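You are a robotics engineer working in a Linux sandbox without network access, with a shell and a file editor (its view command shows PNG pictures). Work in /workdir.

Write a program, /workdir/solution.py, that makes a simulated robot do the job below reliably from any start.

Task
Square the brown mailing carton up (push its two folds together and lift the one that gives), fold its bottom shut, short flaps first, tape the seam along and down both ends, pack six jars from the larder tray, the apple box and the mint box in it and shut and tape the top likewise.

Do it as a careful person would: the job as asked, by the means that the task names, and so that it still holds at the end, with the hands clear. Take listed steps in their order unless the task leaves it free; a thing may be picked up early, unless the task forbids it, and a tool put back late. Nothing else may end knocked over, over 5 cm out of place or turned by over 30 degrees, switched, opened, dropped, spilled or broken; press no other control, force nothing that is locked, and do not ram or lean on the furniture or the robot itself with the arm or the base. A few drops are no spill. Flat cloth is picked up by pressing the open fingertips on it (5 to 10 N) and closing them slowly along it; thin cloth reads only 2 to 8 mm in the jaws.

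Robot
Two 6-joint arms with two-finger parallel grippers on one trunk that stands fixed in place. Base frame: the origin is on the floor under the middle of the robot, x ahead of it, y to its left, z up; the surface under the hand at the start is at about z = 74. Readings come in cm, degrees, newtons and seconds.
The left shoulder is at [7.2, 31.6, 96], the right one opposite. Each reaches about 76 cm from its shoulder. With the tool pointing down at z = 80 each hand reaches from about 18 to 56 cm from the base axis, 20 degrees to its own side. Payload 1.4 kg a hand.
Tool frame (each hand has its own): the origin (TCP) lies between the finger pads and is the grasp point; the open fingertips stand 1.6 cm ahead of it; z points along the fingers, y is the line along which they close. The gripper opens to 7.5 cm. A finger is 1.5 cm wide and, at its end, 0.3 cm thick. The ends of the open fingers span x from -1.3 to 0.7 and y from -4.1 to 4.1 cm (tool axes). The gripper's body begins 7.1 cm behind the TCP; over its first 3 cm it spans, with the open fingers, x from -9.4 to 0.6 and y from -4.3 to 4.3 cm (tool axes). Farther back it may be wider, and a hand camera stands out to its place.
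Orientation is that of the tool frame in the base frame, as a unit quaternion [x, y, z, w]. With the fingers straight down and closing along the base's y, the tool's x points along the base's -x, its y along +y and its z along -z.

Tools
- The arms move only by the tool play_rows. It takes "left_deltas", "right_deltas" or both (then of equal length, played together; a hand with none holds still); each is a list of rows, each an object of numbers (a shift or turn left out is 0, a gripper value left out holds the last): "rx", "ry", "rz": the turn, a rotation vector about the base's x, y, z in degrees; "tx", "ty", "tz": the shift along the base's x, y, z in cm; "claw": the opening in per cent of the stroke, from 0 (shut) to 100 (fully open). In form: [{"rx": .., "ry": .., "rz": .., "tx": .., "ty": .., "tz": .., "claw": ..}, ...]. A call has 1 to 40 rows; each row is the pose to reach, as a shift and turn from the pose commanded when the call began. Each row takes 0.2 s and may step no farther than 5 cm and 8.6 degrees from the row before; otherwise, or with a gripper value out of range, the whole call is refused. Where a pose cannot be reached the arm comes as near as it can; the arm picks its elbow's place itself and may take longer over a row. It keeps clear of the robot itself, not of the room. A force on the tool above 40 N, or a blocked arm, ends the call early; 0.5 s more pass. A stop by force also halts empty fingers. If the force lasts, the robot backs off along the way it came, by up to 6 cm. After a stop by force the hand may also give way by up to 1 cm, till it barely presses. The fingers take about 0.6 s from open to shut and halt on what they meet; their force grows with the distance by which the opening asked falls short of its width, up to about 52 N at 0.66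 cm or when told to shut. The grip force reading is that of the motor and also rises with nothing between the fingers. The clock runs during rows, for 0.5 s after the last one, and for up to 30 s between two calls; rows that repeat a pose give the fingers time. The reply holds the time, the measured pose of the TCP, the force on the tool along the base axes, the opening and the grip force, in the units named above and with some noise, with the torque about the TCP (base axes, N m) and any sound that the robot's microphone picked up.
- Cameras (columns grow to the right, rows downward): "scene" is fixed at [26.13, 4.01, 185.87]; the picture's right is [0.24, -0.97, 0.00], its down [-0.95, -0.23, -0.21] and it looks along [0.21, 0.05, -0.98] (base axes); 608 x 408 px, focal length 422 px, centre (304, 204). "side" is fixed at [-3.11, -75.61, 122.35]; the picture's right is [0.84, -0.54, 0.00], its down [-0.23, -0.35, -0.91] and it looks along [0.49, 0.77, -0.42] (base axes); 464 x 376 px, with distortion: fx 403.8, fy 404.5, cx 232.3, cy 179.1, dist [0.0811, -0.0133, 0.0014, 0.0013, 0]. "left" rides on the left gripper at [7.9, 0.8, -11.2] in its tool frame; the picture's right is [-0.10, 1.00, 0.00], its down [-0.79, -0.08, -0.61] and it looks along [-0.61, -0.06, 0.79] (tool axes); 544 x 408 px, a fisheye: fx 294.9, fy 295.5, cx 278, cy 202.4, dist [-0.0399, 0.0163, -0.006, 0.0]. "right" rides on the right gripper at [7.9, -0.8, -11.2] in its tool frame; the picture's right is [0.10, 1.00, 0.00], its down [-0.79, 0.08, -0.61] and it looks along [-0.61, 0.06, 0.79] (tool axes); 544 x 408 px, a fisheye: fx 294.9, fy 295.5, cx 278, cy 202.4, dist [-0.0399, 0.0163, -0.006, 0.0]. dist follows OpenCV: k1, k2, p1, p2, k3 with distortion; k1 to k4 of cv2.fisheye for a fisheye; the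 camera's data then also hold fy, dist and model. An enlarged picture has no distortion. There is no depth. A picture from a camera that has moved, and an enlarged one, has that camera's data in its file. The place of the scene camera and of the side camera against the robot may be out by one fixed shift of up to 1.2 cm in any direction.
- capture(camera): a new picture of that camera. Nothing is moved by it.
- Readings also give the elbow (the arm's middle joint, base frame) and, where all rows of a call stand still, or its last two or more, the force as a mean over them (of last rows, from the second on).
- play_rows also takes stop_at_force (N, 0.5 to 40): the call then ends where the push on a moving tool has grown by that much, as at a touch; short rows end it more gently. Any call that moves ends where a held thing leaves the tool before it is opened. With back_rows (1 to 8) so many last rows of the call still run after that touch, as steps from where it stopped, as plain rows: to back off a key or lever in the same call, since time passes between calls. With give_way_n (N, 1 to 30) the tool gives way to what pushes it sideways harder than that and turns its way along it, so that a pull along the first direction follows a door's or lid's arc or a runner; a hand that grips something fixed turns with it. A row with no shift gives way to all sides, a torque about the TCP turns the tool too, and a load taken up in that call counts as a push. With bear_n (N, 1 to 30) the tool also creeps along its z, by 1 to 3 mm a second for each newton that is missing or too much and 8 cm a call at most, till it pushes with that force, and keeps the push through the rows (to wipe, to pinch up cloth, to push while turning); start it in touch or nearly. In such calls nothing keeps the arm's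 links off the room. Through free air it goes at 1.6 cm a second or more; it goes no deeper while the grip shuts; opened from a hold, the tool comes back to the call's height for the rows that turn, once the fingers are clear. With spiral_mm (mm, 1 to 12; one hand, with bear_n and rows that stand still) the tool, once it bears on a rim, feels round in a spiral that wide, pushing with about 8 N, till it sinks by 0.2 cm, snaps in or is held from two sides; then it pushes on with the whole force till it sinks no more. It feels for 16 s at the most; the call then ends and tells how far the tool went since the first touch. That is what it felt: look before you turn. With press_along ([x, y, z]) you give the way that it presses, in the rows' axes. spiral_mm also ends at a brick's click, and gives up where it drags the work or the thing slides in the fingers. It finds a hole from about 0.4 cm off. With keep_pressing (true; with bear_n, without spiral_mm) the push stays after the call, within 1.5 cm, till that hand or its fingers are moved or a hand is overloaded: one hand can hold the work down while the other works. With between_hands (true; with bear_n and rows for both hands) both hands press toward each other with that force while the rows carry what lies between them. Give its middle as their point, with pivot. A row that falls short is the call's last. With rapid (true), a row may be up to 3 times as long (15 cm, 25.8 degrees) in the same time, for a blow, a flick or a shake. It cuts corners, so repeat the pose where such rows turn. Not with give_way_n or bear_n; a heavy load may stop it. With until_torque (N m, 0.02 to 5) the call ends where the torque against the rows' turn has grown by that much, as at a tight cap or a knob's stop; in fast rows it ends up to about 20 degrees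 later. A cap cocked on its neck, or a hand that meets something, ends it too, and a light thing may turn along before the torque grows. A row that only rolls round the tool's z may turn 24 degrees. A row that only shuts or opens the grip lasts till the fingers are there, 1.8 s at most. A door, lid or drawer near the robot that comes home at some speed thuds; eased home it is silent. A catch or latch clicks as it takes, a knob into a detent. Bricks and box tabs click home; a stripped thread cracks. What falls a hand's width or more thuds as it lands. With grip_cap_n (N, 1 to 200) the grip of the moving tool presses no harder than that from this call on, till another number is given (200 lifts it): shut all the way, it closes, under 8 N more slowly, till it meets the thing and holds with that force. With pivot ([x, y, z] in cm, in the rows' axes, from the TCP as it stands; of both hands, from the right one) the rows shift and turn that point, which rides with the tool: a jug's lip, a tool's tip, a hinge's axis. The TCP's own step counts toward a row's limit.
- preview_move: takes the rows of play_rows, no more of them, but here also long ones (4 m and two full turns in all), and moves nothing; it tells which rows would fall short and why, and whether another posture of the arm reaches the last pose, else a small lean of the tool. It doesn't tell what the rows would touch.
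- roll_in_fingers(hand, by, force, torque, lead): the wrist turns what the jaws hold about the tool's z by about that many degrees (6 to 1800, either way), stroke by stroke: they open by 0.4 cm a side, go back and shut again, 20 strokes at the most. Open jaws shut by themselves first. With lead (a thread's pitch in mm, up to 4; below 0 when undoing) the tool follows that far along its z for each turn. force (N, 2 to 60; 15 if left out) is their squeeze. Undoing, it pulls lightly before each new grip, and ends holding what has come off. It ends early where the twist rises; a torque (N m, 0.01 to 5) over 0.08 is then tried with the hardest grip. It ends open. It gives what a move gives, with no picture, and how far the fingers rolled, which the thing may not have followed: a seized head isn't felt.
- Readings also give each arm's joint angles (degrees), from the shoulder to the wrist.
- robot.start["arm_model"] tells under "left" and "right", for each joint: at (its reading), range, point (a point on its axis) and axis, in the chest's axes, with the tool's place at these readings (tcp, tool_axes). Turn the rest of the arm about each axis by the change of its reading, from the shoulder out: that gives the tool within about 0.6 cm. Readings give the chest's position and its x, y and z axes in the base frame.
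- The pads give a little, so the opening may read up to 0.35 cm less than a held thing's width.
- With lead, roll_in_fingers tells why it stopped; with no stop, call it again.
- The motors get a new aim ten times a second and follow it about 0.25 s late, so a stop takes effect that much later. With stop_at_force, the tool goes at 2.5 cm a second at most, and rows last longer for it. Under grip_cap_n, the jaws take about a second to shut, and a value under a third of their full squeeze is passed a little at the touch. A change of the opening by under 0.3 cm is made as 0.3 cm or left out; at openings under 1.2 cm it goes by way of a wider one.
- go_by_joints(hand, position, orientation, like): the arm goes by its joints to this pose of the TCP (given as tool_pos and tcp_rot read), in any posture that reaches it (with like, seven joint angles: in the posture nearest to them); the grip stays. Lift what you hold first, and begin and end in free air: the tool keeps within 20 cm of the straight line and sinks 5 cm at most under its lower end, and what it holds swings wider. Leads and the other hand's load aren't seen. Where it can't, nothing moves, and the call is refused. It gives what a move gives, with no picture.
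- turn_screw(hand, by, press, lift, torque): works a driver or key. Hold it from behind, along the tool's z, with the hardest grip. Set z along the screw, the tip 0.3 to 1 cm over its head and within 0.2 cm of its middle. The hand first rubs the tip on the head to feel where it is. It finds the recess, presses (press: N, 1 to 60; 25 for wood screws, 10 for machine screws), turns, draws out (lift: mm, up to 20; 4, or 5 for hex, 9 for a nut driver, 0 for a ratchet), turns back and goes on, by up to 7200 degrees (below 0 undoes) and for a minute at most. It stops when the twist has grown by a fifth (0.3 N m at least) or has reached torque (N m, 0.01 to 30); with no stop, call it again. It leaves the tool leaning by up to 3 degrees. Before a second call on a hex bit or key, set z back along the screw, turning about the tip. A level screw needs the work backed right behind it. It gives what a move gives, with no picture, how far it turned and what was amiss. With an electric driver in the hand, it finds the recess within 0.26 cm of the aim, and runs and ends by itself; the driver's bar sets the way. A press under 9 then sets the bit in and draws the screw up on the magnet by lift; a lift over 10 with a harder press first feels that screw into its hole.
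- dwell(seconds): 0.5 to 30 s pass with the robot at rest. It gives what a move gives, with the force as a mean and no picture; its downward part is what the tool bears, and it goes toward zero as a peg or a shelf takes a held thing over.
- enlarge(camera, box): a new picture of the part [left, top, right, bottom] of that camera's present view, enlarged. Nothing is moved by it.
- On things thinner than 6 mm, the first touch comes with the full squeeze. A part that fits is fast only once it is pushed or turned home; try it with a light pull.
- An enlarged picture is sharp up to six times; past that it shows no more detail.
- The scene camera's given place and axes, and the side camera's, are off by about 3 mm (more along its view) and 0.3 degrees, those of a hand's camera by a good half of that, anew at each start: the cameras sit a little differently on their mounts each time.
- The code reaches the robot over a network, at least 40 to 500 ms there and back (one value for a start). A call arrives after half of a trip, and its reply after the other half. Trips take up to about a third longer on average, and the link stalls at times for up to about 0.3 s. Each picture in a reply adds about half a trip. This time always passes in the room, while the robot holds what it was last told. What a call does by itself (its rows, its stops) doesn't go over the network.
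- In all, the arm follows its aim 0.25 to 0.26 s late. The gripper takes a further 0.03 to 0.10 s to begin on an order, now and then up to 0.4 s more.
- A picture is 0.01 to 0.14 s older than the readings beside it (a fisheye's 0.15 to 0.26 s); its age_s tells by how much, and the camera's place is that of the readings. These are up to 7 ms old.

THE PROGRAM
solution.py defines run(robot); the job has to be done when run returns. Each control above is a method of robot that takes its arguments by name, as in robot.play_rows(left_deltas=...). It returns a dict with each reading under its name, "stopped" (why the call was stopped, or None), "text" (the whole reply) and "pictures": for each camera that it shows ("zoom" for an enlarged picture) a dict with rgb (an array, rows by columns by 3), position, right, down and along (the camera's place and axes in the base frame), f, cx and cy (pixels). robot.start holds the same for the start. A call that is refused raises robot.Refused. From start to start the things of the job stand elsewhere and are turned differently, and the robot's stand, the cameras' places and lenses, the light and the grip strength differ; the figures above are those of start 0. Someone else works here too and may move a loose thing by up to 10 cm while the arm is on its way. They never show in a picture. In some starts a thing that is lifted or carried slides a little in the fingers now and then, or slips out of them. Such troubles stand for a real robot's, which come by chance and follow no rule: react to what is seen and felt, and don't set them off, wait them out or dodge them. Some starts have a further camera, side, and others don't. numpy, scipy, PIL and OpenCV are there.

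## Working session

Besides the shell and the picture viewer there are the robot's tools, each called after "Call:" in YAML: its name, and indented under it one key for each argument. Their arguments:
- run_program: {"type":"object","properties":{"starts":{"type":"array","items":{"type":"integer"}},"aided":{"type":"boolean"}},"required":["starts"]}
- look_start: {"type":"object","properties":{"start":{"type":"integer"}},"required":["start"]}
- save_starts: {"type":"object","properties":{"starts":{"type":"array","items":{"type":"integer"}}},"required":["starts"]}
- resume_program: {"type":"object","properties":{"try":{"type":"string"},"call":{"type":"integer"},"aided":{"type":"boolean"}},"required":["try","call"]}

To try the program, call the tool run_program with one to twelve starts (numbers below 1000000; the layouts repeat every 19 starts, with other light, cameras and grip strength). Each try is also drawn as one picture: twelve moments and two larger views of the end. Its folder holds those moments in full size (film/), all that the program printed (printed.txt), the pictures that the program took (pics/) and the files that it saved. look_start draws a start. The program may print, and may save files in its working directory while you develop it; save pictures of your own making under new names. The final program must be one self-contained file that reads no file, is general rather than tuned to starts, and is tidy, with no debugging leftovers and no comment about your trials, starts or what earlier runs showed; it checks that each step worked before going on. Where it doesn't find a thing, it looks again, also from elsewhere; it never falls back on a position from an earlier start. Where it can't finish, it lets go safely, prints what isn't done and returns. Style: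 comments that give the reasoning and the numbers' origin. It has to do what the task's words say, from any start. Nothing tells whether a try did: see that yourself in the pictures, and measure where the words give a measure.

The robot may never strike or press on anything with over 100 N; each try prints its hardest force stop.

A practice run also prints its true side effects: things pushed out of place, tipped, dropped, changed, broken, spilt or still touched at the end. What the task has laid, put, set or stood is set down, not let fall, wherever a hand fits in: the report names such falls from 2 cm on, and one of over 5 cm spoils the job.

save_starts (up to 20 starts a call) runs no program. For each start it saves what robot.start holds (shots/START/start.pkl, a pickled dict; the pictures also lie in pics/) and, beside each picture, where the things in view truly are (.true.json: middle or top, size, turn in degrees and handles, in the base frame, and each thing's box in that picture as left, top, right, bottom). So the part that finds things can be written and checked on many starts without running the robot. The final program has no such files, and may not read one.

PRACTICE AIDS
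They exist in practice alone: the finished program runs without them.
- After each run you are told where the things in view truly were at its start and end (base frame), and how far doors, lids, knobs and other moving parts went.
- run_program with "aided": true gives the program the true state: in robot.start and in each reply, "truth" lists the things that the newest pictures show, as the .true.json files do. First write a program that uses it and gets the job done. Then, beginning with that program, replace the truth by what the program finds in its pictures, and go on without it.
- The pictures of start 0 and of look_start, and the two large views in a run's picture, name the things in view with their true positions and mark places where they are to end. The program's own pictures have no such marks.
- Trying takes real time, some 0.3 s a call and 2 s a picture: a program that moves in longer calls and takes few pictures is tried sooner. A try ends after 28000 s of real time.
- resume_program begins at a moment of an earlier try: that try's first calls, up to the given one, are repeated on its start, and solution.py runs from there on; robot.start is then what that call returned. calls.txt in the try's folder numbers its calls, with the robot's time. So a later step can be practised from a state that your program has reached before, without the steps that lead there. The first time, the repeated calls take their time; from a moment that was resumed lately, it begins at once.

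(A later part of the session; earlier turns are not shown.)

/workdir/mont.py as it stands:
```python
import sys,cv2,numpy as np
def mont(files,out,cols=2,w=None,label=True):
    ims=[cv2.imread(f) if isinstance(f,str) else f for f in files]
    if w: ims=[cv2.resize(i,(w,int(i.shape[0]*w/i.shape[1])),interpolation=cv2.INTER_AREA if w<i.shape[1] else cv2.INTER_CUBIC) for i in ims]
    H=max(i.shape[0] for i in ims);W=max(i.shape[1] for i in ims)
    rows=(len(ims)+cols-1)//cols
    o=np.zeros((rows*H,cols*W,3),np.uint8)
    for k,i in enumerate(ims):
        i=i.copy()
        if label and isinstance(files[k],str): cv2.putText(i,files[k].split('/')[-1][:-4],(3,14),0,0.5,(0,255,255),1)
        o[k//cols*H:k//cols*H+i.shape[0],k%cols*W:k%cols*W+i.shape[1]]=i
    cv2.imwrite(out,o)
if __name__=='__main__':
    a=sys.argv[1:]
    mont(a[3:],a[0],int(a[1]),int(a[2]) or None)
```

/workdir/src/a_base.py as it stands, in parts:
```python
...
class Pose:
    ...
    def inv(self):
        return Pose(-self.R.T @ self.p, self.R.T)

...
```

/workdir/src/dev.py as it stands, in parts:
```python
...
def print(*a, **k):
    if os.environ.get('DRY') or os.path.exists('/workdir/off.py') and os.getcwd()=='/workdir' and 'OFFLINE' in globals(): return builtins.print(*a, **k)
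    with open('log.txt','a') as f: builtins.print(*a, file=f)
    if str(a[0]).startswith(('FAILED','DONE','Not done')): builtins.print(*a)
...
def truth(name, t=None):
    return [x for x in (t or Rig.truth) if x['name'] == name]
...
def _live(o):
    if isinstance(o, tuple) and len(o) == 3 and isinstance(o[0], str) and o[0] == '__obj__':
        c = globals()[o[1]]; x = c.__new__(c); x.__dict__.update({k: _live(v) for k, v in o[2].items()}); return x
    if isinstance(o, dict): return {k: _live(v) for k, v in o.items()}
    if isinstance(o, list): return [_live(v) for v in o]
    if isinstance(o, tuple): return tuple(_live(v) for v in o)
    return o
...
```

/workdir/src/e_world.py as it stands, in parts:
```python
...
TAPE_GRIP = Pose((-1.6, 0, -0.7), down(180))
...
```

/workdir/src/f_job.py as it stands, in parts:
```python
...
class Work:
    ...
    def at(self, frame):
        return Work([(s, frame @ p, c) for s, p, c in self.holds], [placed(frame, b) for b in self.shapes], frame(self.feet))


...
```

```bash
cd /workdir && cat src/dev.py; cat exp/all.py; cat log.sh; cat off.py; cat sv.py
```

```text
# ---- dev helpers
FLUSH=1
import pickle, os, time, sys, io
np.set_printoptions(precision=2, suppress=True, linewidth=200)
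NCALL = [0]; LAST = {}
import builtins
def print(*a, **k):
    if os.environ.get('DRY') or os.path.exists('/workdir/off.py') and os.getcwd()=='/workdir' and 'OFFLINE' in globals(): return builtins.print(*a, **k)
    with open('log.txt','a') as f: builtins.print(*a, file=f)
    if str(a[0]).startswith(('FAILED','DONE','Not done')): builtins.print(*a)
_call = Rig.call
def _counted(self, name, **a):
    r = _call(self, name, **a)
    NCALL[0] += 1
    if r.get('stopped'): print('  [%d] %s STOPPED: %s' % (NCALL[0], name, r['stopped'][:90]))
    if name == 'play_rows':
        for l in r['text'].split('\n'):
            if l.split(':')[0].split('_')[0] not in ('left','right','time','chest position','chest axes') and l.strip() and 'joints allow' not in l and not l.startswith('stop'): print('  [%d] |' % NCALL[0], l[:300])
    if 'truth' in r:
        Rig.truth = r['truth']
        for x in Rig.truth: LAST[x['name']] = x
    if 'time' in r: Rig.time = r['time']
    with open('states.pkl', 'ab') as f: pickle.dump((NCALL[0], _plain(self.arms), Rig.truth), f)
    return r
Rig.call = _counted
Rig.truth = []; Rig.time = 0
_play = Rig.play
def _checked(self, tracks, **o):
    for s, tr in tracks.items():
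        rooms = [self.arms[s].room(p, f) for p, c, f in tr]
        if min(rooms) < 0.5:
            k = int(np.argmin(rooms)); print('  [%d] LIMIT %s room %.1f at row %d/%d' % (NCALL[0] + 1, s, rooms[k], k, len(tr)), tr[k][0].p, self.arms[s].joints_for(tr[k][0], tr[k][2]).round(0))
    return _play(self, tracks, **o)
Rig.play = _checked
def show(rig, tag, sides=SIDES):
    for s in sides:
        a = rig.arms[s]
        print('[%d] %s %s aim' % (NCALL[0], tag, s[0]), a.aim.p.round(1), 'err', a.at.p - a.aim.p, rotvec(a.at.R @ a.aim.R.T).round(1), 'F', a.force.round(0), 'gap', a.gap, 'q', a.q.round(0).astype(int))
def truth(name, t=None):
    return [x for x in (t or Rig.truth) if x['name'] == name]
def tshow(tag=''):
    o = []
    for x in Rig.truth:
        n = x['name'].replace('brown mailing carton', 'C')
        if 'now' in x: o.append('%s=%.0f' % (n[2:].replace(' flap','').replace(' bottom','B').replace(' top','T').replace(' wall','W'), x['now']))
        elif n in ('C', 'red tape gun'): o.append('%s %s yaw %.0f tilt %s' % (n, x['centre'], x['yaw'], x.get('tilt')))
    print('[%d] T %s:' % (NCALL[0], tag), '; '.join(sorted(o)))
def save(name, v):
    cv2.imwrite(name + '.png', cv2.cvtColor(v.rgb if isinstance(v, View) else v, cv2.COLOR_RGB2BGR))
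NSNAP = [0]
def snap(rig, p, half=22, cams=('scene', 'side'), tag=''):
    for cam in cams:
        if cam in SIDES: z = rig.look(cam)
        elif cam == 'scene': z = rig.close_up(np.array(p, float), half)
        else:
            v = getattr(rig, 'sideview', None)
            if v is None: continue
            c = v.pixel(p); h = half * v.f[0] / np.linalg.norm(v.pose.p - p)
            H, W = v.rgb.shape[:2]
            hw, hh = min(h * W / H, W / 2), min(h, H / 2)
            c = np.clip(c, [hw, hh], [W - hw, H - hh])
            z = rig.zoom(cam, [c[0] - hw, c[1] - hh, c[0] + hw, c[1] + hh])
        save('s%02d_%s_%s' % (NSNAP[0], tag, cam), z); NSNAP[0] += 1
    tshow(tag)
def _plain(o):
    if isinstance(o, (Pose, View, Arm, ArmModel, Rig, Job)) or type(o).__module__ == Pose.__module__ and hasattr(o, '__dict__') and not isinstance(o, type):
        return ('__obj__', type(o).__name__, {k: _plain(v) for k, v in o.__dict__.items() if k not in ('robot', 'left', 'right') or not isinstance(o, Rig)})
    if isinstance(o, dict): return {k: _plain(v) for k, v in o.items()}
    if isinstance(o, list): return [_plain(v) for v in o]
    if isinstance(o, tuple): return tuple(_plain(v) for v in o)
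    return o
def _live(o):
    if isinstance(o, tuple) and len(o) == 3 and isinstance(o[0], str) and o[0] == '__obj__':
        c = globals()[o[1]]; x = c.__new__(c); x.__dict__.update({k: _live(v) for k, v in o[2].items()}); return x
    if isinstance(o, dict): return {k: _live(v) for k, v in o.items()}
    if isinstance(o, list): return [_live(v) for v in o]
    if isinstance(o, tuple): return tuple(_live(v) for v in o)
    return o
def checkpoint(job, name):
    job.rig.call('dwell', seconds=0.5)
    job.truth_ = Rig.truth
    pickle.dump((NCALL[0], _plain(job)), open('ck_%s.pkl' % name, 'wb'))
    print('CHECKPOINT', name, 'call', NCALL[0], 'time', Rig.time)
def begin(robot, run=None, name=None, at=None):
    if run is None:
        job = Job(robot)
        if 'side' in robot.start['pictures']: job.rig.sideview = View(robot.start['pictures']['side'])
        return job
    NCALL[0], o = pickle.load(open('/workdir/runs/%s/ck_%s.pkl' % (run, name), 'rb'))
    job = _live(o); rig = job.rig
    rig.robot = robot; rig.left, rig.right = rig.arms['left'], rig.arms['right']
    for a in rig.arms.values():
        a.__dict__.setdefault('adrift',True); a.__dict__.setdefault('held',np.zeros((0,4)))
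        if not hasattr(a,'push'): a.load, a.contact, a.push, a.lag = (np.zeros(3), 0.0), TIP, np.zeros(3), np.zeros(6)
    if not hasattr(rig,'obstacles'): rig.obstacles={"bench": Block(Pose((50, 0, TABLE - 20)), (200, 300, 40)),"stand": Block(Pose((0, 0, 80)), (32, 86, 8))}
    Rig.truth = getattr(job, 'truth_', None) or robot.start.get('truth', [])
    if at:
        with open('/workdir/runs/%s/states.pkl' % at[0], 'rb') as f:
            while NCALL[0] != at[1] or f.tell() == 0: NCALL[0], arms, Rig.truth = pickle.load(f)
        rig.arms = _live(arms); rig.left, rig.right = rig.arms['left'], rig.arms['right']
    for x in Rig.truth: LAST[x['name']] = x
    return job
def jacobian(side, q):
    T0 = arm_frames(side, q)[-1]; J = np.zeros((6, 6))
    for k in range(6):
        d = np.zeros(6); d[k] = 0.01; T = arm_frames(side, q + d)[-1]
        J[:, k] = np.r_[(T.p - T0.p) / 100, np.radians(rotvec(T.R @ T0.R.T))] / math.radians(0.01)
    return J

def tframe():
    t = truth('brown mailing carton inside')[0]
    return place(t['top'][0], t['top'][1], t['yaw'] + 90) @ Pose((4.2, -7.5, 0))
def theta():
    w = [x['now'] if 'back' not in x['name'] else 180 - x['now'] for x in Rig.truth if 'wall' in x['name']]
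    return round(w[0], 1) if w else None
def tbox(T=None):
    """true frame of the carton: origin at the middle of the front wall's inner face; x to the top flaps, y to the left fold"""
    P = tparts(T)
    if '' not in P:
        for n, s in (('front bottom flap', 1), ('front top flap', -1)):
            if n in P: return place(*P[n]['pivot'][:2], wrap(heading(P[n]['axis']) + 90, 180)) @ Pose((4.8 * s, 0, 0))
        for n, s in (('back bottom flap', 1), ('back top flap', -1)):
            if n in P and P[n]['pivot'][2] < 76: return place(*P[n]['pivot'][:2], wrap(heading(P[n]['axis']) + 90, 180)) @ Pose((4.8 * s, 15.1, 0))
    t = P.get('') or LAST['brown mailing carton']
    return place(t['centre'][0], t['centre'][1], t['yaw'] + 90)
def tgun():
    t = LAST.get('red tape gun') or dict(centre=[53.1,-31.4,76.9], yaw=15.0)
    return place(t['centre'][0], t['centre'][1], t['yaw'], t['centre'][2]) @ Pose((-2.33, -1.62, 0))
def wrench(arm):
    """outside force and torque (about TCP, base axes) from the motors' lag"""
    return np.linalg.solve(jacobian(arm.side, arm.q).T, -arm.lag / ArmModel.SOFT)
def tall(*words):
    for x in Rig.truth:
        if any(w in x['name'] for w in words): print('   ', {k: v for k, v in x.items() if k != 'box'})
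def tstand():
    """true frame of the standing carton: on the table, x = long axis toward near-left"""
    t = truth('brown mailing carton')[0]; h = 135 + wrap(t['yaw'] - 135, 180)
    return place(*t['centre'][:2], h) @ Pose((0, -7.68 if t['centre'][2] > 83 else 7.68, 0))
def flaps(which='bottom'):
    return ' '.join('%s=%.0f' % (x['name'].split()[3][0].upper(), x['now']) for x in sorted(Rig.truth, key=lambda x: x['name']) if which + ' flap' in x['name'])
def arm_balls(side, pose, gap):
    return np.vstack([placed(pose, hand_shape(round(gap,1))), arm_shape(side, pose)])
def apart(a, b):
    return np.min(np.linalg.norm(a[:, None, :3] - b[None, :, :3], axis=-1) - a[:, None, 3] - b[None, :, 3])
def flap_block(S, out, half, z, a):
    side = np.cross(EZ, out); F = Pose(half * out + z * EZ, np.column_stack([out, side, EZ])).turned(side, -a)
    return Block(S @ F @ Pose((0.17, 0, 3.75)), (0.35, 14.4 if half > 10 else 22, 7.5))
_play2 = Rig.play
def _apart(self, tracks, **o):
    n = len(next(iter(tracks.values()))); worst = (99, 0)
    for k in range(n):
        e = {s: tracks[s][k][:2] if s in tracks else (a.aim, a.claw) for s, a in self.arms.items()}
        worst = min(worst, (apart(*[arm_balls(s, p, c * .075) for s, (p, c) in e.items()]), k))
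    if worst[0] < 0.3: print('  [%d] LIMIT arms apart %.1f at row %d/%d' % (NCALL[0] + 1, *worst, n))
    return _play2(self, tracks, **o)
if os.environ.get('DRY'): Rig.play = _apart

# ---- whole-job helpers
DRY=bool(os.environ.get('DRY')); AIDED=[True]; NSEE=[0]
def _note(self,*w): print('[%d] %.0fs'%(NCALL[0],Rig.time),*[x.round(2) if isinstance(x,np.ndarray) else round(x,2) if isinstance(x,float) else x for x in w])
Bench.note=_note
C_='brown mailing carton'
def tparts(T=None): return {x['name'][len(C_)+1:]:x for x in (Rig.truth if T is None else T) if x['name'].startswith(C_)}
def tcarton(c,T=None,off=np.zeros(3)):
    """true pose (fitted to the truth's centres and hinges), flap angles (None where unknown) and misfit of a carton"""
    T=tparts(T); up=c.height==ON_BOTTOM; which,other=('top','bottom') if up else ('bottom','top')
    names=['left','right']+(['front','back'] if up else ['back','front'])
    ang=[T[n+' '+which+' flap']['now'] if n+' '+which+' flap' in T else None for n in names]
    th=[x['now'] if 'back' not in k else 180-x['now'] for k,x in T.items() if 'wall' in k]; th=[x['now'] if 'left' not in k else 180-x['now'] for k,x in T.items() if 'wall' in k]
    skew=(90-th[0]) if th else 0.0; pts=[]; dirs=[]
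    for k,n in enumerate(names):
        b=FACING[k]*(HALF_LONG if k<2 else HALF_WIDE)+(k>=2)*HALF_WIDE*math.sin(math.radians(skew))*(-EX if n=='back' else EX)*1.0
        for key,f,z in ((n+' '+which+' flap','pivot',c.height-.4*(k<2)),(n+' '+other+' flap','pivot',c.height-DEEP+.4*(k<2)),(n+' wall' if n!='front' else '','centre',c.height-DEEP/2)):
            if key in T:
                pts.append((b+z*EZ,np.array(T[key][f])+off))
                if k>=2 and f=='pivot': dirs.append(heading(T[key]['axis']))
    if '' in T: dirs.append(T['']['yaw'] if abs(c.pose.R[2,2])>.5 else T['']['yaw'])
    if not pts: return None,ang,skew,0
    A,B=map(np.array,zip(*pts)); h0=heading(c.pose.R[:,0])
    def res(v):
        P=c.pose.shifted(vec(v[0],v[1],0)).turned(EZ,v[2]); return np.r_[(P(A)-B).ravel(),[wrap(h0+v[2]-d,180)/5 for d in dirs[:1] if abs(wrap(h0-d,180))<40],v[2]*.001]
    r=optimize.least_squares(res,np.zeros(3)); v=r.x
    return c.pose.shifted(vec(v[0],v[1],0)).turned(EZ,v[2]),ang,skew,float(np.abs(r.fun).max())
def logsee(job,kind,middle,guess):
    rig=job.rig; v=rig.close_up(middle,24); NSEE[0]+=1
    cv2.imwrite('see%03d_%s.png'%(NCALL[0],kind),v.rgb[...,::-1])
    pickle.dump(dict(view=_plain({k:x for k,x in v.__dict__.items() if k!='rgb'}),kind=kind,guess=_plain(guess),truth=Rig.truth,off=job.off,arms=_plain(rig.arms),things=_plain(job.things)),open('see%03d_%s.pkl'%(NCALL[0],kind),'wb'))
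def _see_flat(self):
    if not DRY:
        logsee(self,'flat',self.flat.p,self.flat); g=self.flat; self.flat=(tbox()@Pose((0,-7.55,0))).shifted(self.off); d=g.inv()@self.flat
        self.note('flat moved',d.p[:2],heading(d.R[:,0]),'at',self.flat.p[:2],heading(self.flat.R[:,0]))
    self.things['carton']=flat_block(self.flat)
def _see_tube(self,angle):
    if not DRY:
        logsee(self,'tube',self.flat(0,7,7),(self.flat,angle)); g=self.flat; self.flat=(tbox()@Pose((0,-7.55,0))).shifted(self.off); d=g.inv()@self.flat; angle=theta() or angle
        self.note('tube moved',d.p[:2],heading(d.R[:,0]),'theta',angle)
    self.things['carton']=Carton(lying_pose(self.flat).shifted(-WIDE*math.cos(math.radians(angle))*self.flat.R[:,1]),ON_FLAPS); return angle
def _see_carton(self):
    c=self.carton
    if DRY: return
    logsee(self,'carton',c.pose(0,0,c.height),c); P,ang,skew,bad=tcarton(c,None,self.off)
    if P is not None: d=c.pose.R.T@(P.p-c.pose.p); dh=heading(P.R[:,0])-heading(c.pose.R[:,0]); c.pose=P
    c.angles=[a if b is None else b for a,b in zip(c.angles,ang)]
    self.note('carton moved',*((d.round(1),round(dh,1)) if P is not None else ('?',)),'at',c.pose.p[:2].round(1),round(heading(c.pose.R[:,0])),'flaps',[None if a is None else round(a) for a in ang],'skew %.0f fit %.1f'%(skew,bad),'F',self.rig.left.force.round(0),self.rig.right.force.round(0))
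if not hasattr(Job,'see_flat'): Job.see_flat,Job.see_tube,Job.see_carton=_see_flat,_see_tube,_see_carton
_refind=Bench.refind; _search=Bench.search
def tthing(job,thing):
    n={'gun':'red tape gun'}.get(thing.name,'jar' if thing.name.startswith('jar') else thing.name); o=[]
    for t in truth(n):
        P=place(*t['centre'][:2],t['yaw'],t['centre'][2]).shifted(job.off)
        o.append(P@Pose((-2.33,-1.62,0)) if thing.name=='gun' else P.shifted(t['size'][2]/2*EZ))
    return min(o,key=lambda P:P.gap(thing.pose)[0],default=None)
def _search2(self,thing,view,half):
    r=_search(self,thing,view,half); P=tthing(self,thing) if AIDED[0] else None
    cv2.imwrite('find%03d.png'%NCALL[0],view.rgb[...,::-1])
    pickle.dump(dict(view=_plain({k:x for k,x in view.__dict__.items() if k!='rgb'}),thing=_plain(thing),true=_plain(P),things=_plain(self.things)),open('find%03d.pkl'%NCALL[0],'wb'))
    self.note('search',thing.name,view.model or 'scene','NONE' if r is None else ('moved',(r.p-thing.pose.p)[:2].round(2)),'' if r is None or P is None else ('err',(r.p-P.p).round(2),round(wrap(heading(r.R[:,0])-heading(P.R[:,0]),180),1)))
    return r
Bench.search=_search2
Job.stand1=lambda s:s.stand(s.standing)
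Job.turn_over=lambda s:(s.lay_down(),s.stand(s.upright))
STAGES=['survey','plan','clear_gun','square','stand1','fold','tape','turn_over','pack','fold','tape','return_gun']
def stages(robot,first=0,last=99,run=None,fix=lambda job:0):
    AIDED[0]='truth' in robot.start
    job=begin(robot,run,str(first-1)) if run else begin(robot)
    fix(job)
    for k in range(first,min(last+1,len(STAGES))):
        print('=====',k,STAGES[k],'call',NCALL[0],'t %.0f'%Rig.time); t0=time.process_time()
        try: getattr(job,STAGES[k])()
        except Failed as e:
            print('FAILED',STAGES[k],e)
            if not DRY: snap(job.rig,vec(42,-4,82),half=30)
            return job
        if k==0 and not DRY:
            job.off=np.zeros(3)
            if AIDED[0]: job.off=job.flat.p-(tbox(robot.start['truth']+list(LAST.values()))@Pose((0,-7.55,0))).p
            print('corner',job.corner,'off',job.off,{n:(t.pose.p[:2].round(1).tolist(),round(heading(t.pose.R[:,0]))) for n,t in job.things.items() if isinstance(t,Thing)})
        if k in (1,2): print(*['%s (%.1f %.1f %.0f)'%(n,*p.p[:2],heading(p.R[:,0])) for n in ('flat','lane','standing','spot','upright','parking') for p in [getattr(job,n,None)] if p],'cpu %.0f'%(time.process_time()-t0))
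        if not DRY: checkpoint(job,str(k))
    print('DONE up to',STAGES[k]); return job
def find_ck(robot):
    """the newest checkpoint that this resumed start comes from"""
    import glob, re
    t=robot.start['time']; out=[]
    for f in glob.glob('/workdir/runs/*/printed.txt')+glob.glob('/workdir/runs/*/log.txt'):
        for m in re.finditer(r'CHECKPOINT (\d+) call (\d+) time ([\d.]+)',open(f).read()):
            run=f.split('/')[-2]
            if abs(float(m[3])-t)<3:
                A=pickle.load(open('/workdir/runs/%s/ck_%s.pkl'%(run,m[1]),'rb'))[1][2]['rig'][2]['arms']
                out.append((round(abs(float(m[3])-t)+sum(np.linalg.norm(A[s][2]['read'][2]['p']-robot.start[s+'_tool_pos']) for s in SIDES),2),-int(run[:3]),run,int(m[1])))
    print('RESUME',min(out)); return min(out)[2:]
def resume(robot,last=99,fix=lambda job:0):
    if robot.start['time']<1: return stages(robot,0,last)
    run,k=find_ck(robot); return stages(robot,k+1,last,run,fix)

_pack_one=Job.pack_one
def _pack2(self,side,choice,slot):
    _pack_one(self,side,choice,slot)
    if DRY or not AIDED[0]: return
    self.rig.close_up(self.carton.pose(0,0,8),16); P=tcarton(self.carton,None,self.off)[0] or self.carton.pose
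    o=[(np.linalg.norm(P.inv()(t['centre']+self.off)[:2]-slot[:2]),P.inv()(t['centre']+self.off),t) for t in Rig.truth if t['name'] in ('jar',*BOXES)]
    if o: d,p,t=min(o,key=lambda e:e[0]); self.note('   true place off',p[:2]-slot[:2],'z',p[2],'tilt',t.get('tilt'),'yaw',round(wrap(t['yaw']-heading(P.R[:,0])-slot[2],180)) if t['name']!='jar' else '')
Job.pack_one=_pack2

def _slid(self,side):
    if DRY: return False
    thing,grip=self.in_hand[side]; arm=self.rig.arms[side]; v=self.rig.look(side); want=arm.at@grip.inv()
    mid=want(2.33,1.62,0) if thing.name=='gun' else want(0,0,-3.3 if thing.name not in BOXES else -3.6)
    n={'gun':'red tape gun'}.get(thing.name,'jar' if thing.name.startswith('jar') else thing.name)
    t=min(truth(n),key=lambda t:np.linalg.norm(t['centre']+self.off-mid),default=None)
    d=np.full(3,np.nan) if t is None else arm.at.R.T@(t['centre']+self.off-mid)
    cv2.imwrite('held%03d.png'%NCALL[0],v.rgb[...,::-1])
    pickle.dump(dict(view=_plain({k:x for k,x in v.__dict__.items() if k!='rgb'}),thing=_plain(thing),grip=_plain(grip),arm=_plain(arm),true=t,d=d),open('held%03d.pkl'%NCALL[0],'wb'))
    self.note('held',thing.name,'off in tool',d.round(1),'tilt',t and t.get('tilt'),'gap',arm.gap)
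    return np.linalg.norm(d)>1.6
if not hasattr(Bench,'slid'): Bench.slid=_slid
def fix(job):
    if not hasattr(job,'spot'): job.spot=place(42,-6,115); job.upright=place(38,-2,126)
def run(robot):
    resume(robot,99,fix)
#!/bin/bash
# log.sh run [from-stage-regex] [n]
grep -v "^CHECK\|^corner\|moved \[ *-\?0\. \+-\?0\. *\]" $(ls runs/$1/log.txt runs/$1/printed.txt 2>/dev/null | head -1) | sed 's/array(//g; s/play_rows STOPPED: stopped in//; s/np.float64//g; s/carton moved/C/; s/the force on the tool //; s/ F \[.*//' | cut -c1-150 | sed -n "/${2:-=====}/,\$p" | head -${3:-150}
import glob,pickle
OFFLINE=1
for f in sorted(glob.glob('/workdir/src/[a-z]_*.py'))+['/workdir/src/dev.py']: exec(open(f).read())
np.set_printoptions(precision=2, suppress=True, linewidth=200)
def mkview(d):
    v=View.__new__(View); v.__dict__.update(d); v.pose=Pose(*d['pose']); return v
def save(name, v):
    cv2.imwrite(name, cv2.cvtColor(v.rgb if isinstance(v, View) else v, cv2.COLOR_RGB2BGR))
def loadpic(path):
    import json
    d=json.load(open(path+'.json')); d['rgb']=cv2.cvtColor(cv2.imread(path+'.png'),cv2.COLOR_BGR2RGB); return View(d)
def ortho(v,z,x0,x1,y0,y1,res):
    X,Y=np.meshgrid(np.arange(x1,x0,-res),np.arange(y1,y0,-res),indexing='ij')
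    P=np.stack([X,Y,np.full_like(X,z)],-1)
    px=v.pixel(P).astype(np.float32)
    ok=(((P-v.pose.p)@v.pose.R)[...,2]>1)&(px[...,0]>=0)&(px[...,1]>=0)&(px[...,0]<v.rgb.shape[1]-1)&(px[...,1]<v.rgb.shape[0]-1)
    return cv2.remap(v.rgb,px[...,0],px[...,1],cv2.INTER_LINEAR)*ok[...,None].astype(np.uint8),ok
def mkbench(d):
    b=BenchMap.__new__(BenchMap); b.__dict__.update(d); b.pose=Pose(*d['pose']); b.points=grid(Pose((0,0,TABLE)),b.XS,b.YS,b.RES); return b
def benches():
    import json
    for f in sorted(glob.glob('/workdir/runs/005*/data.pkl'))+sorted(glob.glob('/workdir/runs/004*/data.pkl')):
        s=int(f.split('start')[1].split('/')[0]); D=pickle.load(open(f,'rb'))
        b=mkbench(D['map']) if 'map' in D else BenchMap([mkview(t) for t in D['tiles']])
        yield s,b,json.load(open(f'/workdir/shots/{s%19}/pics/000_scene.true.json'))['things']
def loadsee(path):
    D=pickle.load(open(path+'.pkl','rb')); v=View.__new__(View); v.__dict__.update(_live(D['view'])); v.rgb=cv2.imread(path+'.png')[...,::-1].copy()
    return v,{k:_live(x) for k,x in D.items() if k!='view'}
def drawballs(v,img,balls,col):
    m=np.zeros(img.shape[:2],np.uint8)
    for b in balls: cv2.circle(m,tuple(int(round(c*8)) for c in v.pixel(b[:3])),int(8*b[3]*cm_in_pixels(v,b[:3])),1,-1,shift=3)
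    cv2.drawContours(img,cv2.findContours(m,cv2.RETR_LIST,cv2.CHAIN_APPROX_NONE)[0],-1,col,1)
"""sv.py run lo hi [q] : tips, forces and the carton's truth"""
exec(open('/workdir/off.py').read())
run,lo,hi=sys.argv[1],int(sys.argv[2]),int(sys.argv[3])
with open(f'/workdir/runs/{run}/states.pkl','rb') as f:
    while True:
        try: n,arms,T=pickle.load(f)
        except EOFError: break
        if not lo<=n<=hi: continue
        arms=_live(arms); o=[]
        for s,a in arms.items():
            if len(sys.argv)>4:
                if s[0] in sys.argv[4]: o.append('%s at %s aim %s q %s g%.2f F%s'%(s[0],a.at.p.round(1),a.aim.p.round(1),a.q.round(0),a.gap,a.force.round(0)))
            else: o.append('%s %s F%s'%(s[0],a.at(a.contact).round(1),a.force.round(0)))
        C={x['name'][len(C_)+1:]:x for x in T if x['name'].startswith(C_)}
        print(n,*o,'|',*(['%s y%.0f t%.0f'%(C['']['centre'],C['']['yaw'],C['']['tilt'])] if '' in C else []),*['%s=%.0f'%(k[0]+k.split()[1][0].upper(),x['now']) for k,x in sorted(C.items()) if 'now' in x and 'flap' in k and (len(sys.argv)>4 or 'top' in k)])
```

```bash
cd /workdir && ./log.sh 059_start47 "===== 10" 90 | grep -v "search\|held" | cut -c1-130
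```

```text
===== 10 tape call 474 t 878
[486] 903s C [ 0. -0.  0.] -0.0 at [42.9  1.5] 133 flaps [90, None, 90, 90] skew -1 fit 0.1
[488] 905s roller (-13.55, -5) [ 0.37  0.57 -0.51]
[489] 906s roller (-13.55, -5) [-0.04  0.08  0.12]
  [490] | heard: rip
[490] 908s roller (-12.55, -4.4) [-0.34 -0.41 -0.22]
  [491] | heard: rip
[491] 909s roller (-12.55, -0.9) [-0.37 -0.16 -0.15]
[492] 912s roller (-10.2, 1.7) [ 0.18 -0.07 -0.11]
  [493] | heard: rip
[493] 914s roller (-10.2, 1.2) [-0.09 -0.82  0.47]
  [494] | heard: rip
[494] 917s roller (-3, 1.2) [ 0.55 -0.39  0.39]
  [499] | heard: rip, rip
[499] 924s roller (4, 1.2) [ 0.3  -0.69  0.38]
  [500] | heard: rip, rip
[500] 927s roller (10.1, 1.2) [ 0.54 -0.71  0.55]
[501] 930s roller (13.1, -1.3) [-0.   -0.24  0.12]
  [502] | heard: rip
[502] 932s roller (12.55, -1.3) [ 0.5  -0.69  0.18]
  [503] | heard: rip, snap, rip
[503] 933s roller (12.55, -5.1) [ 0.43 -0.6   0.15]
[504] 936s roller (16.0, -5.1) [ 0.03 -0.16 -0.02]
  [508] | heard: snap
[508] 947s roller (-6, 8) [ 0.32 -0.04 -0.26]
[516] 963s C [-0.  0.  0.] -0.1 at [42.9  1.4] 133 flaps [90, None, None, None] skew -1 fit 0.1
[516] 963s strip False 1.0
[518] 967s C [ 0. -0.  0.] 0.0 at [42.9  1.5] 133 flaps [90, 90, 90, 90] skew -1 fit 0.1
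[528] 984s C [-0. -0.  0.] 0.0 at [42.9  1.5] 133 flaps [90, None, 90, 90] skew -1 fit 0.1
[530] 986s roller (-13.55, -5) [-0.01  0.45 -0.12]
  [531] | heard: rip
[531] 988s roller (-12.55, -4.4) [-0.34  0.09 -0.01]
  [532] | heard: rip
[532] 990s roller (-12.55, -0.9) [-0.39  0.06 -0.04]
[533] 993s roller (-10.2, 1.7) [ 0.3   0.47 -0.34]
[534] 994s roller (-10.2, 1.7) [-0.08 -0.09  0.1 ]
  [535] | heard: rip
[535] 995s roller (-10.2, 1.2) [-0.26 -0.66  0.45]
  [536] | heard: rip
[536] 998s roller (-3, 1.2) [ 0.58 -0.45  0.43]
  [541] | heard: rip, rip
[541] 1006s roller (4, 1.2) [ 0.62 -0.6   0.49]
  [542] | heard: rip, rip
[542] 1008s roller (10.1, 1.2) [ 0.52 -0.67  0.5 ]
[543] 1011s roller (13.1, -1.3) [ 0.06 -0.05  0.21]
  [544] | heard: rip
[544] 1013s roller (12.55, -1.3) [ 0.52 -0.54  0.14]
  [545] | heard: rip, snap, rip
[545] 1014s roller (12.55, -5.1) [ 0.41 -0.34  0.16]
[546] 1017s roller (16.0, -5.1) [ 0.09 -0.04  0.1 ]
  [550] | heard: snap
[550] 1028s roller (-6, 8) [ 0.35  0.14 -0.53]
[558] 1045s C [-0.  0.  0.] -0.1 at [42.9  1.4] 133 flaps [90, None, None, None] skew -1 fit 0.1
[558] 1045s strip False 1.0
[560] 1048s C [ 0. -0.  0.] 0.0 at [42.9  1.5] 133 flaps [90, 90, 90, 90] skew -1 fit 0.1
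[570] 1065s C [-0. -0.  0.] 0.0 at [42.9  1.5] 133 flaps [90, None, 90, 90] skew -1 fit 0.1
[572] 1067s roller (-13.55, -5) [ 0.23  0.37 -0.08]
  [573] | heard: rip
[573] 1069s roller (-12.55, -4.4) [-0.39  0.03 -0.03]
  [574] | heard: rip
[574] 1071s roller (-12.55, -0.9) [-0.43  0.25 -0.12]
[575] 1074s roller (-10.2, 1.7) [ 0.15  0.46 -0.16]
[576] 1075s roller (-10.2, 1.7) [-0.08  0.07  0.04]
  [577] | heard: rip
[577] 1076s roller (-10.2, 1.2) [-0.21 -0.63  0.55]
  [578] | heard: rip
[578] 1079s roller (-3, 1.2) [ 0.45 -0.63  0.59]
  [583] | heard: rip, rip
[583] 1087s roller (4, 1.2) [ 0.74 -0.56  0.63]
  [584] | heard: rip, rip
[584] 1089s roller (10.1, 1.2) [ 0.42 -0.58  0.55]
[585] 1092s roller (13.1, -1.3) [-0.04 -0.27  0.15]
  [586] | heard: rip
[586] 1094s roller (12.55, -1.3) [ 0.11 -0.37  0.35]
  [587] | heard: rip, snap, rip
[587] 1096s roller (12.55, -5.1) [ 0.03 -0.35  0.44]
[588] 1098s roller (16.0, -5.1) [ 0.05  0.06 -0.04]
  [592] | heard: snap
[592] 1109s roller (-6, 8) [ 0.36 -0.08 -0.23]
```

```bash
cd /workdir && ./log.sh 059_start41 "===== 10" 50 | grep -v "search\|held" | cut -c1-130; ls runs/05[5-9]*/see*.pkl | wc -l; for k in flat tube carton; do ls runs/05[5-9]*/see*_$k.pkl | wc -l; done; du -sh runs; df -h /workdir | tail -1
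```

```text
===== 10 tape call 469 t 946
[477] 966s C [ 0.1 -0.1  0. ] 0.1 at [41.4  0.2] 140 flaps [90, None, 90, 90] skew -2 fit 0.3
[479] 969s roller (-13.55, -5) [ 0.28  0.13 -0.3 ]
  [480] | heard: rip, snap, rip, snap, rip
[480] 971s roller (-12.55, -4.4) [ 0.03 -0.04  0.01]
[481] 974s roller (-16.0, -4.4) [ 0.12  0.13 -0.34]
  [485] | heard: snap
[485] 984s roller (-6, 8) [ 0.32  0.44 -0.94]
[493] 1002s C [0. 0. 0.] 0.1 at [41.4  0.1] 140 flaps [88, None, 53, None] skew -2 fit 0.3
[493] 1002s strip False 1.0
[495] 1006s C [-0.1  0.   0. ] 0.2 at [41.5  0.1] 141 flaps [88, None, 53, 53] skew -2 fit 0.3
[505] 1027s C [ 0.1 -0.   0. ] -0.3 at [41.4  0.2] 140 flaps [90, None, 90, 90] skew -2 fit 0.3
[507] 1030s roller (-13.55, -5) [ 0.15  0.04 -0.2 ]
  [508] | heard: rip
[508] 1032s roller (-12.55, -4.4) [ 0.03 -0.24 -0.19]
  [509] | heard: rip
[509] 1034s roller (-12.55, -0.9) [-0.08 -0.08  0.04]
[510] 1037s roller (-10.2, 1.7) [ 0.32  0.12 -0.4 ]
  [511] | heard: rip
[511] 1039s roller (-10.2, 1.2) [ 0.06 -0.29  0.25]
  [512] | heard: rip, rip
[512] 1042s roller (-3, 1.2) [ 0.39 -0.29  0.2 ]
  [517] | heard: rip, rip
[517] 1051s roller (4, 1.2) [ 0.55 -0.53  0.26]
  [518] | heard: rip, rip
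[518] 1054s roller (10.1, 1.2) [ 0.55 -0.67  0.32]
[519] 1058s roller (13.1, -1.3) [-0.05 -0.05 -0.04]
  [520] | heard: rip
[520] 1059s roller (12.55, -1.3) [ 0.67 -0.42 -0.18]
  [521] | heard: rip
[521] 1061s roller (12.55, -5.1) [ 0.7  -0.29 -0.14]
  [522] | heard: snap, rip, snap, rip
[522] 1063s roller (12.55, -5.1) [ 0.74 -0.31  0.1 ]
[523] 1065s roller (16.0, -5.1) [-0.08  0.2  -0.18]
  [527] | heard: snap
[527] 1077s roller (-6, 8) [ 0.41  0.03 -0.33]
[535] 1095s C [-0.  0.  0.] -0.2 at [41.5  0.1] 140 flaps [90, None, None, None] skew -2 fit 0.3
[535] 1095s strip True 1.0
===== 11 return_gun call 536 t 1097
  [545]  row 9 (right hand): changed by as much as was asked; the 
DONE up to return_gun
585
55
36
494
2.1G	runs
/dev/vda        252G  3.9G   78G   5% /
```

```bash
cd /workdir && cat > k.py <<'EOF'
import glob,re
for f in sorted(glob.glob('runs/05[7-9]*/log.txt')):
    L=open(f).read().split('\n'); out=[]; heard={}
    for l in L:
        m=re.match(r'\s*\[(\d+)\] \| heard: (.*)',l)
        if m: heard[int(m[1])]=m[2].replace('rip','r').replace('snap','S').replace(', ','')
        m=re.match(r'\[(\d+)\] \d+s roller \((.*?), (.*?)\) \[(.*)\]',l)
        if m and abs(float(m[2].replace('np.float64(',''))-12.55)<.01: out.append(heard.get(int(m[1]),'-'))
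        if 'strip' in l: out.append(l.split('strip')[1][:3]+' |')
    print(f.split('/')[1],' '.join(out))
EOF
python3 k.py
```

```text
058_start2 
058_start24 
058_start25 
058_start28 
058_start39 
059_start41 r r - S  Tr |  Fa | r r SrSr  Tr |
059_start42  Fa |
059_start43 r r - S  Tr |
059_start44 r r - S  Tr | r r - S  Tr |
059_start46 r r - S  Tr | r r - S  Tr |
059_start47 r r - S  Tr | r rSr  Fa | r rSr  Fa | r rSr  Fa |
059_start51 r r - S  Tr | r r - S  Tr |
059_start52 r r S  Tr | r r SrSrS  Tr |
059_start57 r r - S  Tr | r r - S  Tr |
059_start58 
```

```bash
cd /workdir && cat > k.py <<'EOF'
exec(open('/workdir/off.py').read())
import re
for run in ('059_start47','059_start44','059_start52','059_start41'):
    L=open(f'runs/{run}/log.txt').read()
    calls=[int(m[1]) for m in re.finditer(r'\[(\d+)\] \d+s roller \(12.55, -5.1',L)]
    calls=[c for k,c in enumerate(calls) if k==0 or c!=calls[k-1]+1]
    ck=_live(pickle.load(open(f'runs/{run}/ck_9.pkl','rb'))[1]); off=ck.off
    with open(f'/workdir/runs/{run}/states.pkl','rb') as f:
        while True:
            try: n,arms,T=pickle.load(f)
            except EOFError: break
            if n not in calls: continue
            a=_live(arms)['right']; G=a.at@TAPE_GRIP.inv(); Ga=a.aim@TAPE_GRIP.inv()
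            g=truth('red tape gun',T)
            print(run,n,'pitch at %.1f aim %.1f'%tuple(math.degrees(math.acos(-P.R[2,0])) for P in (G,Ga)),'F',a.force.round(0),'q',a.q.round(0), g and (G.inv()(np.array(g[0]['centre'])+off)-(2.33,1.62,0),g[0].get('tilt')))
EOF
python3 k.py; grep held runs/059_start47/log.txt | tail -8
```

```text
059_start47 188 pitch at 50.4 aim 50.0 F [-5.  4. -3.] q [ 77.  19. 127. -60. 126. -46.] (array([-0.65, -0.1 , -0.27]), 90)
059_start47 503 pitch at 49.8 aim 50.0 F [-5.  5. -3.] q [ 82.  37. 120. -71. 129. -45.] (array([-0.6 , -0.17, -0.54]), 91)
059_start47 545 pitch at 49.9 aim 50.0 F [-4.  4. -2.] q [ 82.  37. 120. -70. 128. -45.] (array([-0.59, -0.18, -0.07]), 90)
059_start47 587 pitch at 48.9 aim 50.0 F [-5.  4. -3.] q [ 82.  37. 120. -71. 129. -44.] (array([-0.01, -0.1 , -0.26]), 91)
059_start44 163 pitch at 50.4 aim 50.0 F [-4.  5. -2.] q [ 80.  18. 130. -55. 133. -51.] (array([-0.48, -0.05,  0.02]), 90)
059_start44 433 pitch at 50.6 aim 50.0 F [-4.  6. -3.] q [ 83.  36. 125. -68. 136. -51.] (array([-0.38, -0.04, -0.1 ]), 90)
059_start52 172 pitch at 49.7 aim 50.0 F [-4.  7. -3.] q [ 80.  16. 132. -55. 135. -51.] (array([-0.12, -0.16, -0.01]), 90)
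059_start52 428 pitch at 49.7 aim 50.0 F [-5.  4. -3.] q [ 82.  36. 123. -66. 134. -51.] (array([-0.14, -0.12,  0.05]), 90)
059_start41 188 pitch at 50.4 aim 50.0 F [-3.  5. -2.] q [ 80.  13. 135. -56. 133. -44.] (array([-0.51, -0.22, -0.17]), 89)
059_start41 521 pitch at 50.5 aim 50.0 F [-5.  3. -3.] q [ 83.  32. 132. -72. 125. -45.] (array([-0.59, -0.31, -0.36]), 90)
[427] 793s held mint box off in tool [-0.3  0.1 -0.2] tilt 17 gap 3.33
  [455] play_rows STOPPED: stopped in row 5 (left hand): the held thing left the tool; the commanded pose is now the 
[487] 903s held gun off in tool [-0.3 -0.   0.6] tilt 94 gap 2.18
[510] 952s held gun off in tool [-0.1 -0.2  0.3] tilt 2 gap 2.18
[529] 984s held gun off in tool [-0.3  0.1  0.1] tilt 91 gap 2.18
[552] 1034s held gun off in tool [-0.1 -0.  -0.3] tilt 0 gap 2.18
[571] 1065s held gun off in tool [-0.4  0.1  0.3] tilt 91 gap 2.18
[594] 1115s held gun off in tool [ 0.3 -0.1 -0. ] tilt 1 gap 2.18
```

```bash
cd /workdir && ls runs/059_start44/see*.png | tr '\n' ' ' | sed 's#runs/059_start44/##g' && python3 mont.py v.png 5 390 $(ls runs/059_start44/see*.png | head -25)
```

```text
see058_flat.png see075_tube.png see085_tube.png see088_carton.png see090_carton.png see098_carton.png see101_carton.png see105_carton.png see107_carton.png see111_carton.png see115_carton.png see121_carton.png see124_carton.png see130_carton.png see134_carton.png see147_carton.png see179_carton.png see182_carton.png see184_carton.png see196_carton.png see198_carton.png see206_carton.png see214_carton.png see231_carton.png see248_carton.png see265_carton.png see282_carton.png see312_carton.png see330_carton.png see360_carton.png see373_carton.png see377_carton.png see379_carton.png see383_carton.png see387_carton.png see391_carton.png see394_carton.png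 see400_carton.png see404_carton.png see417_carton.png see449_carton.png 
```

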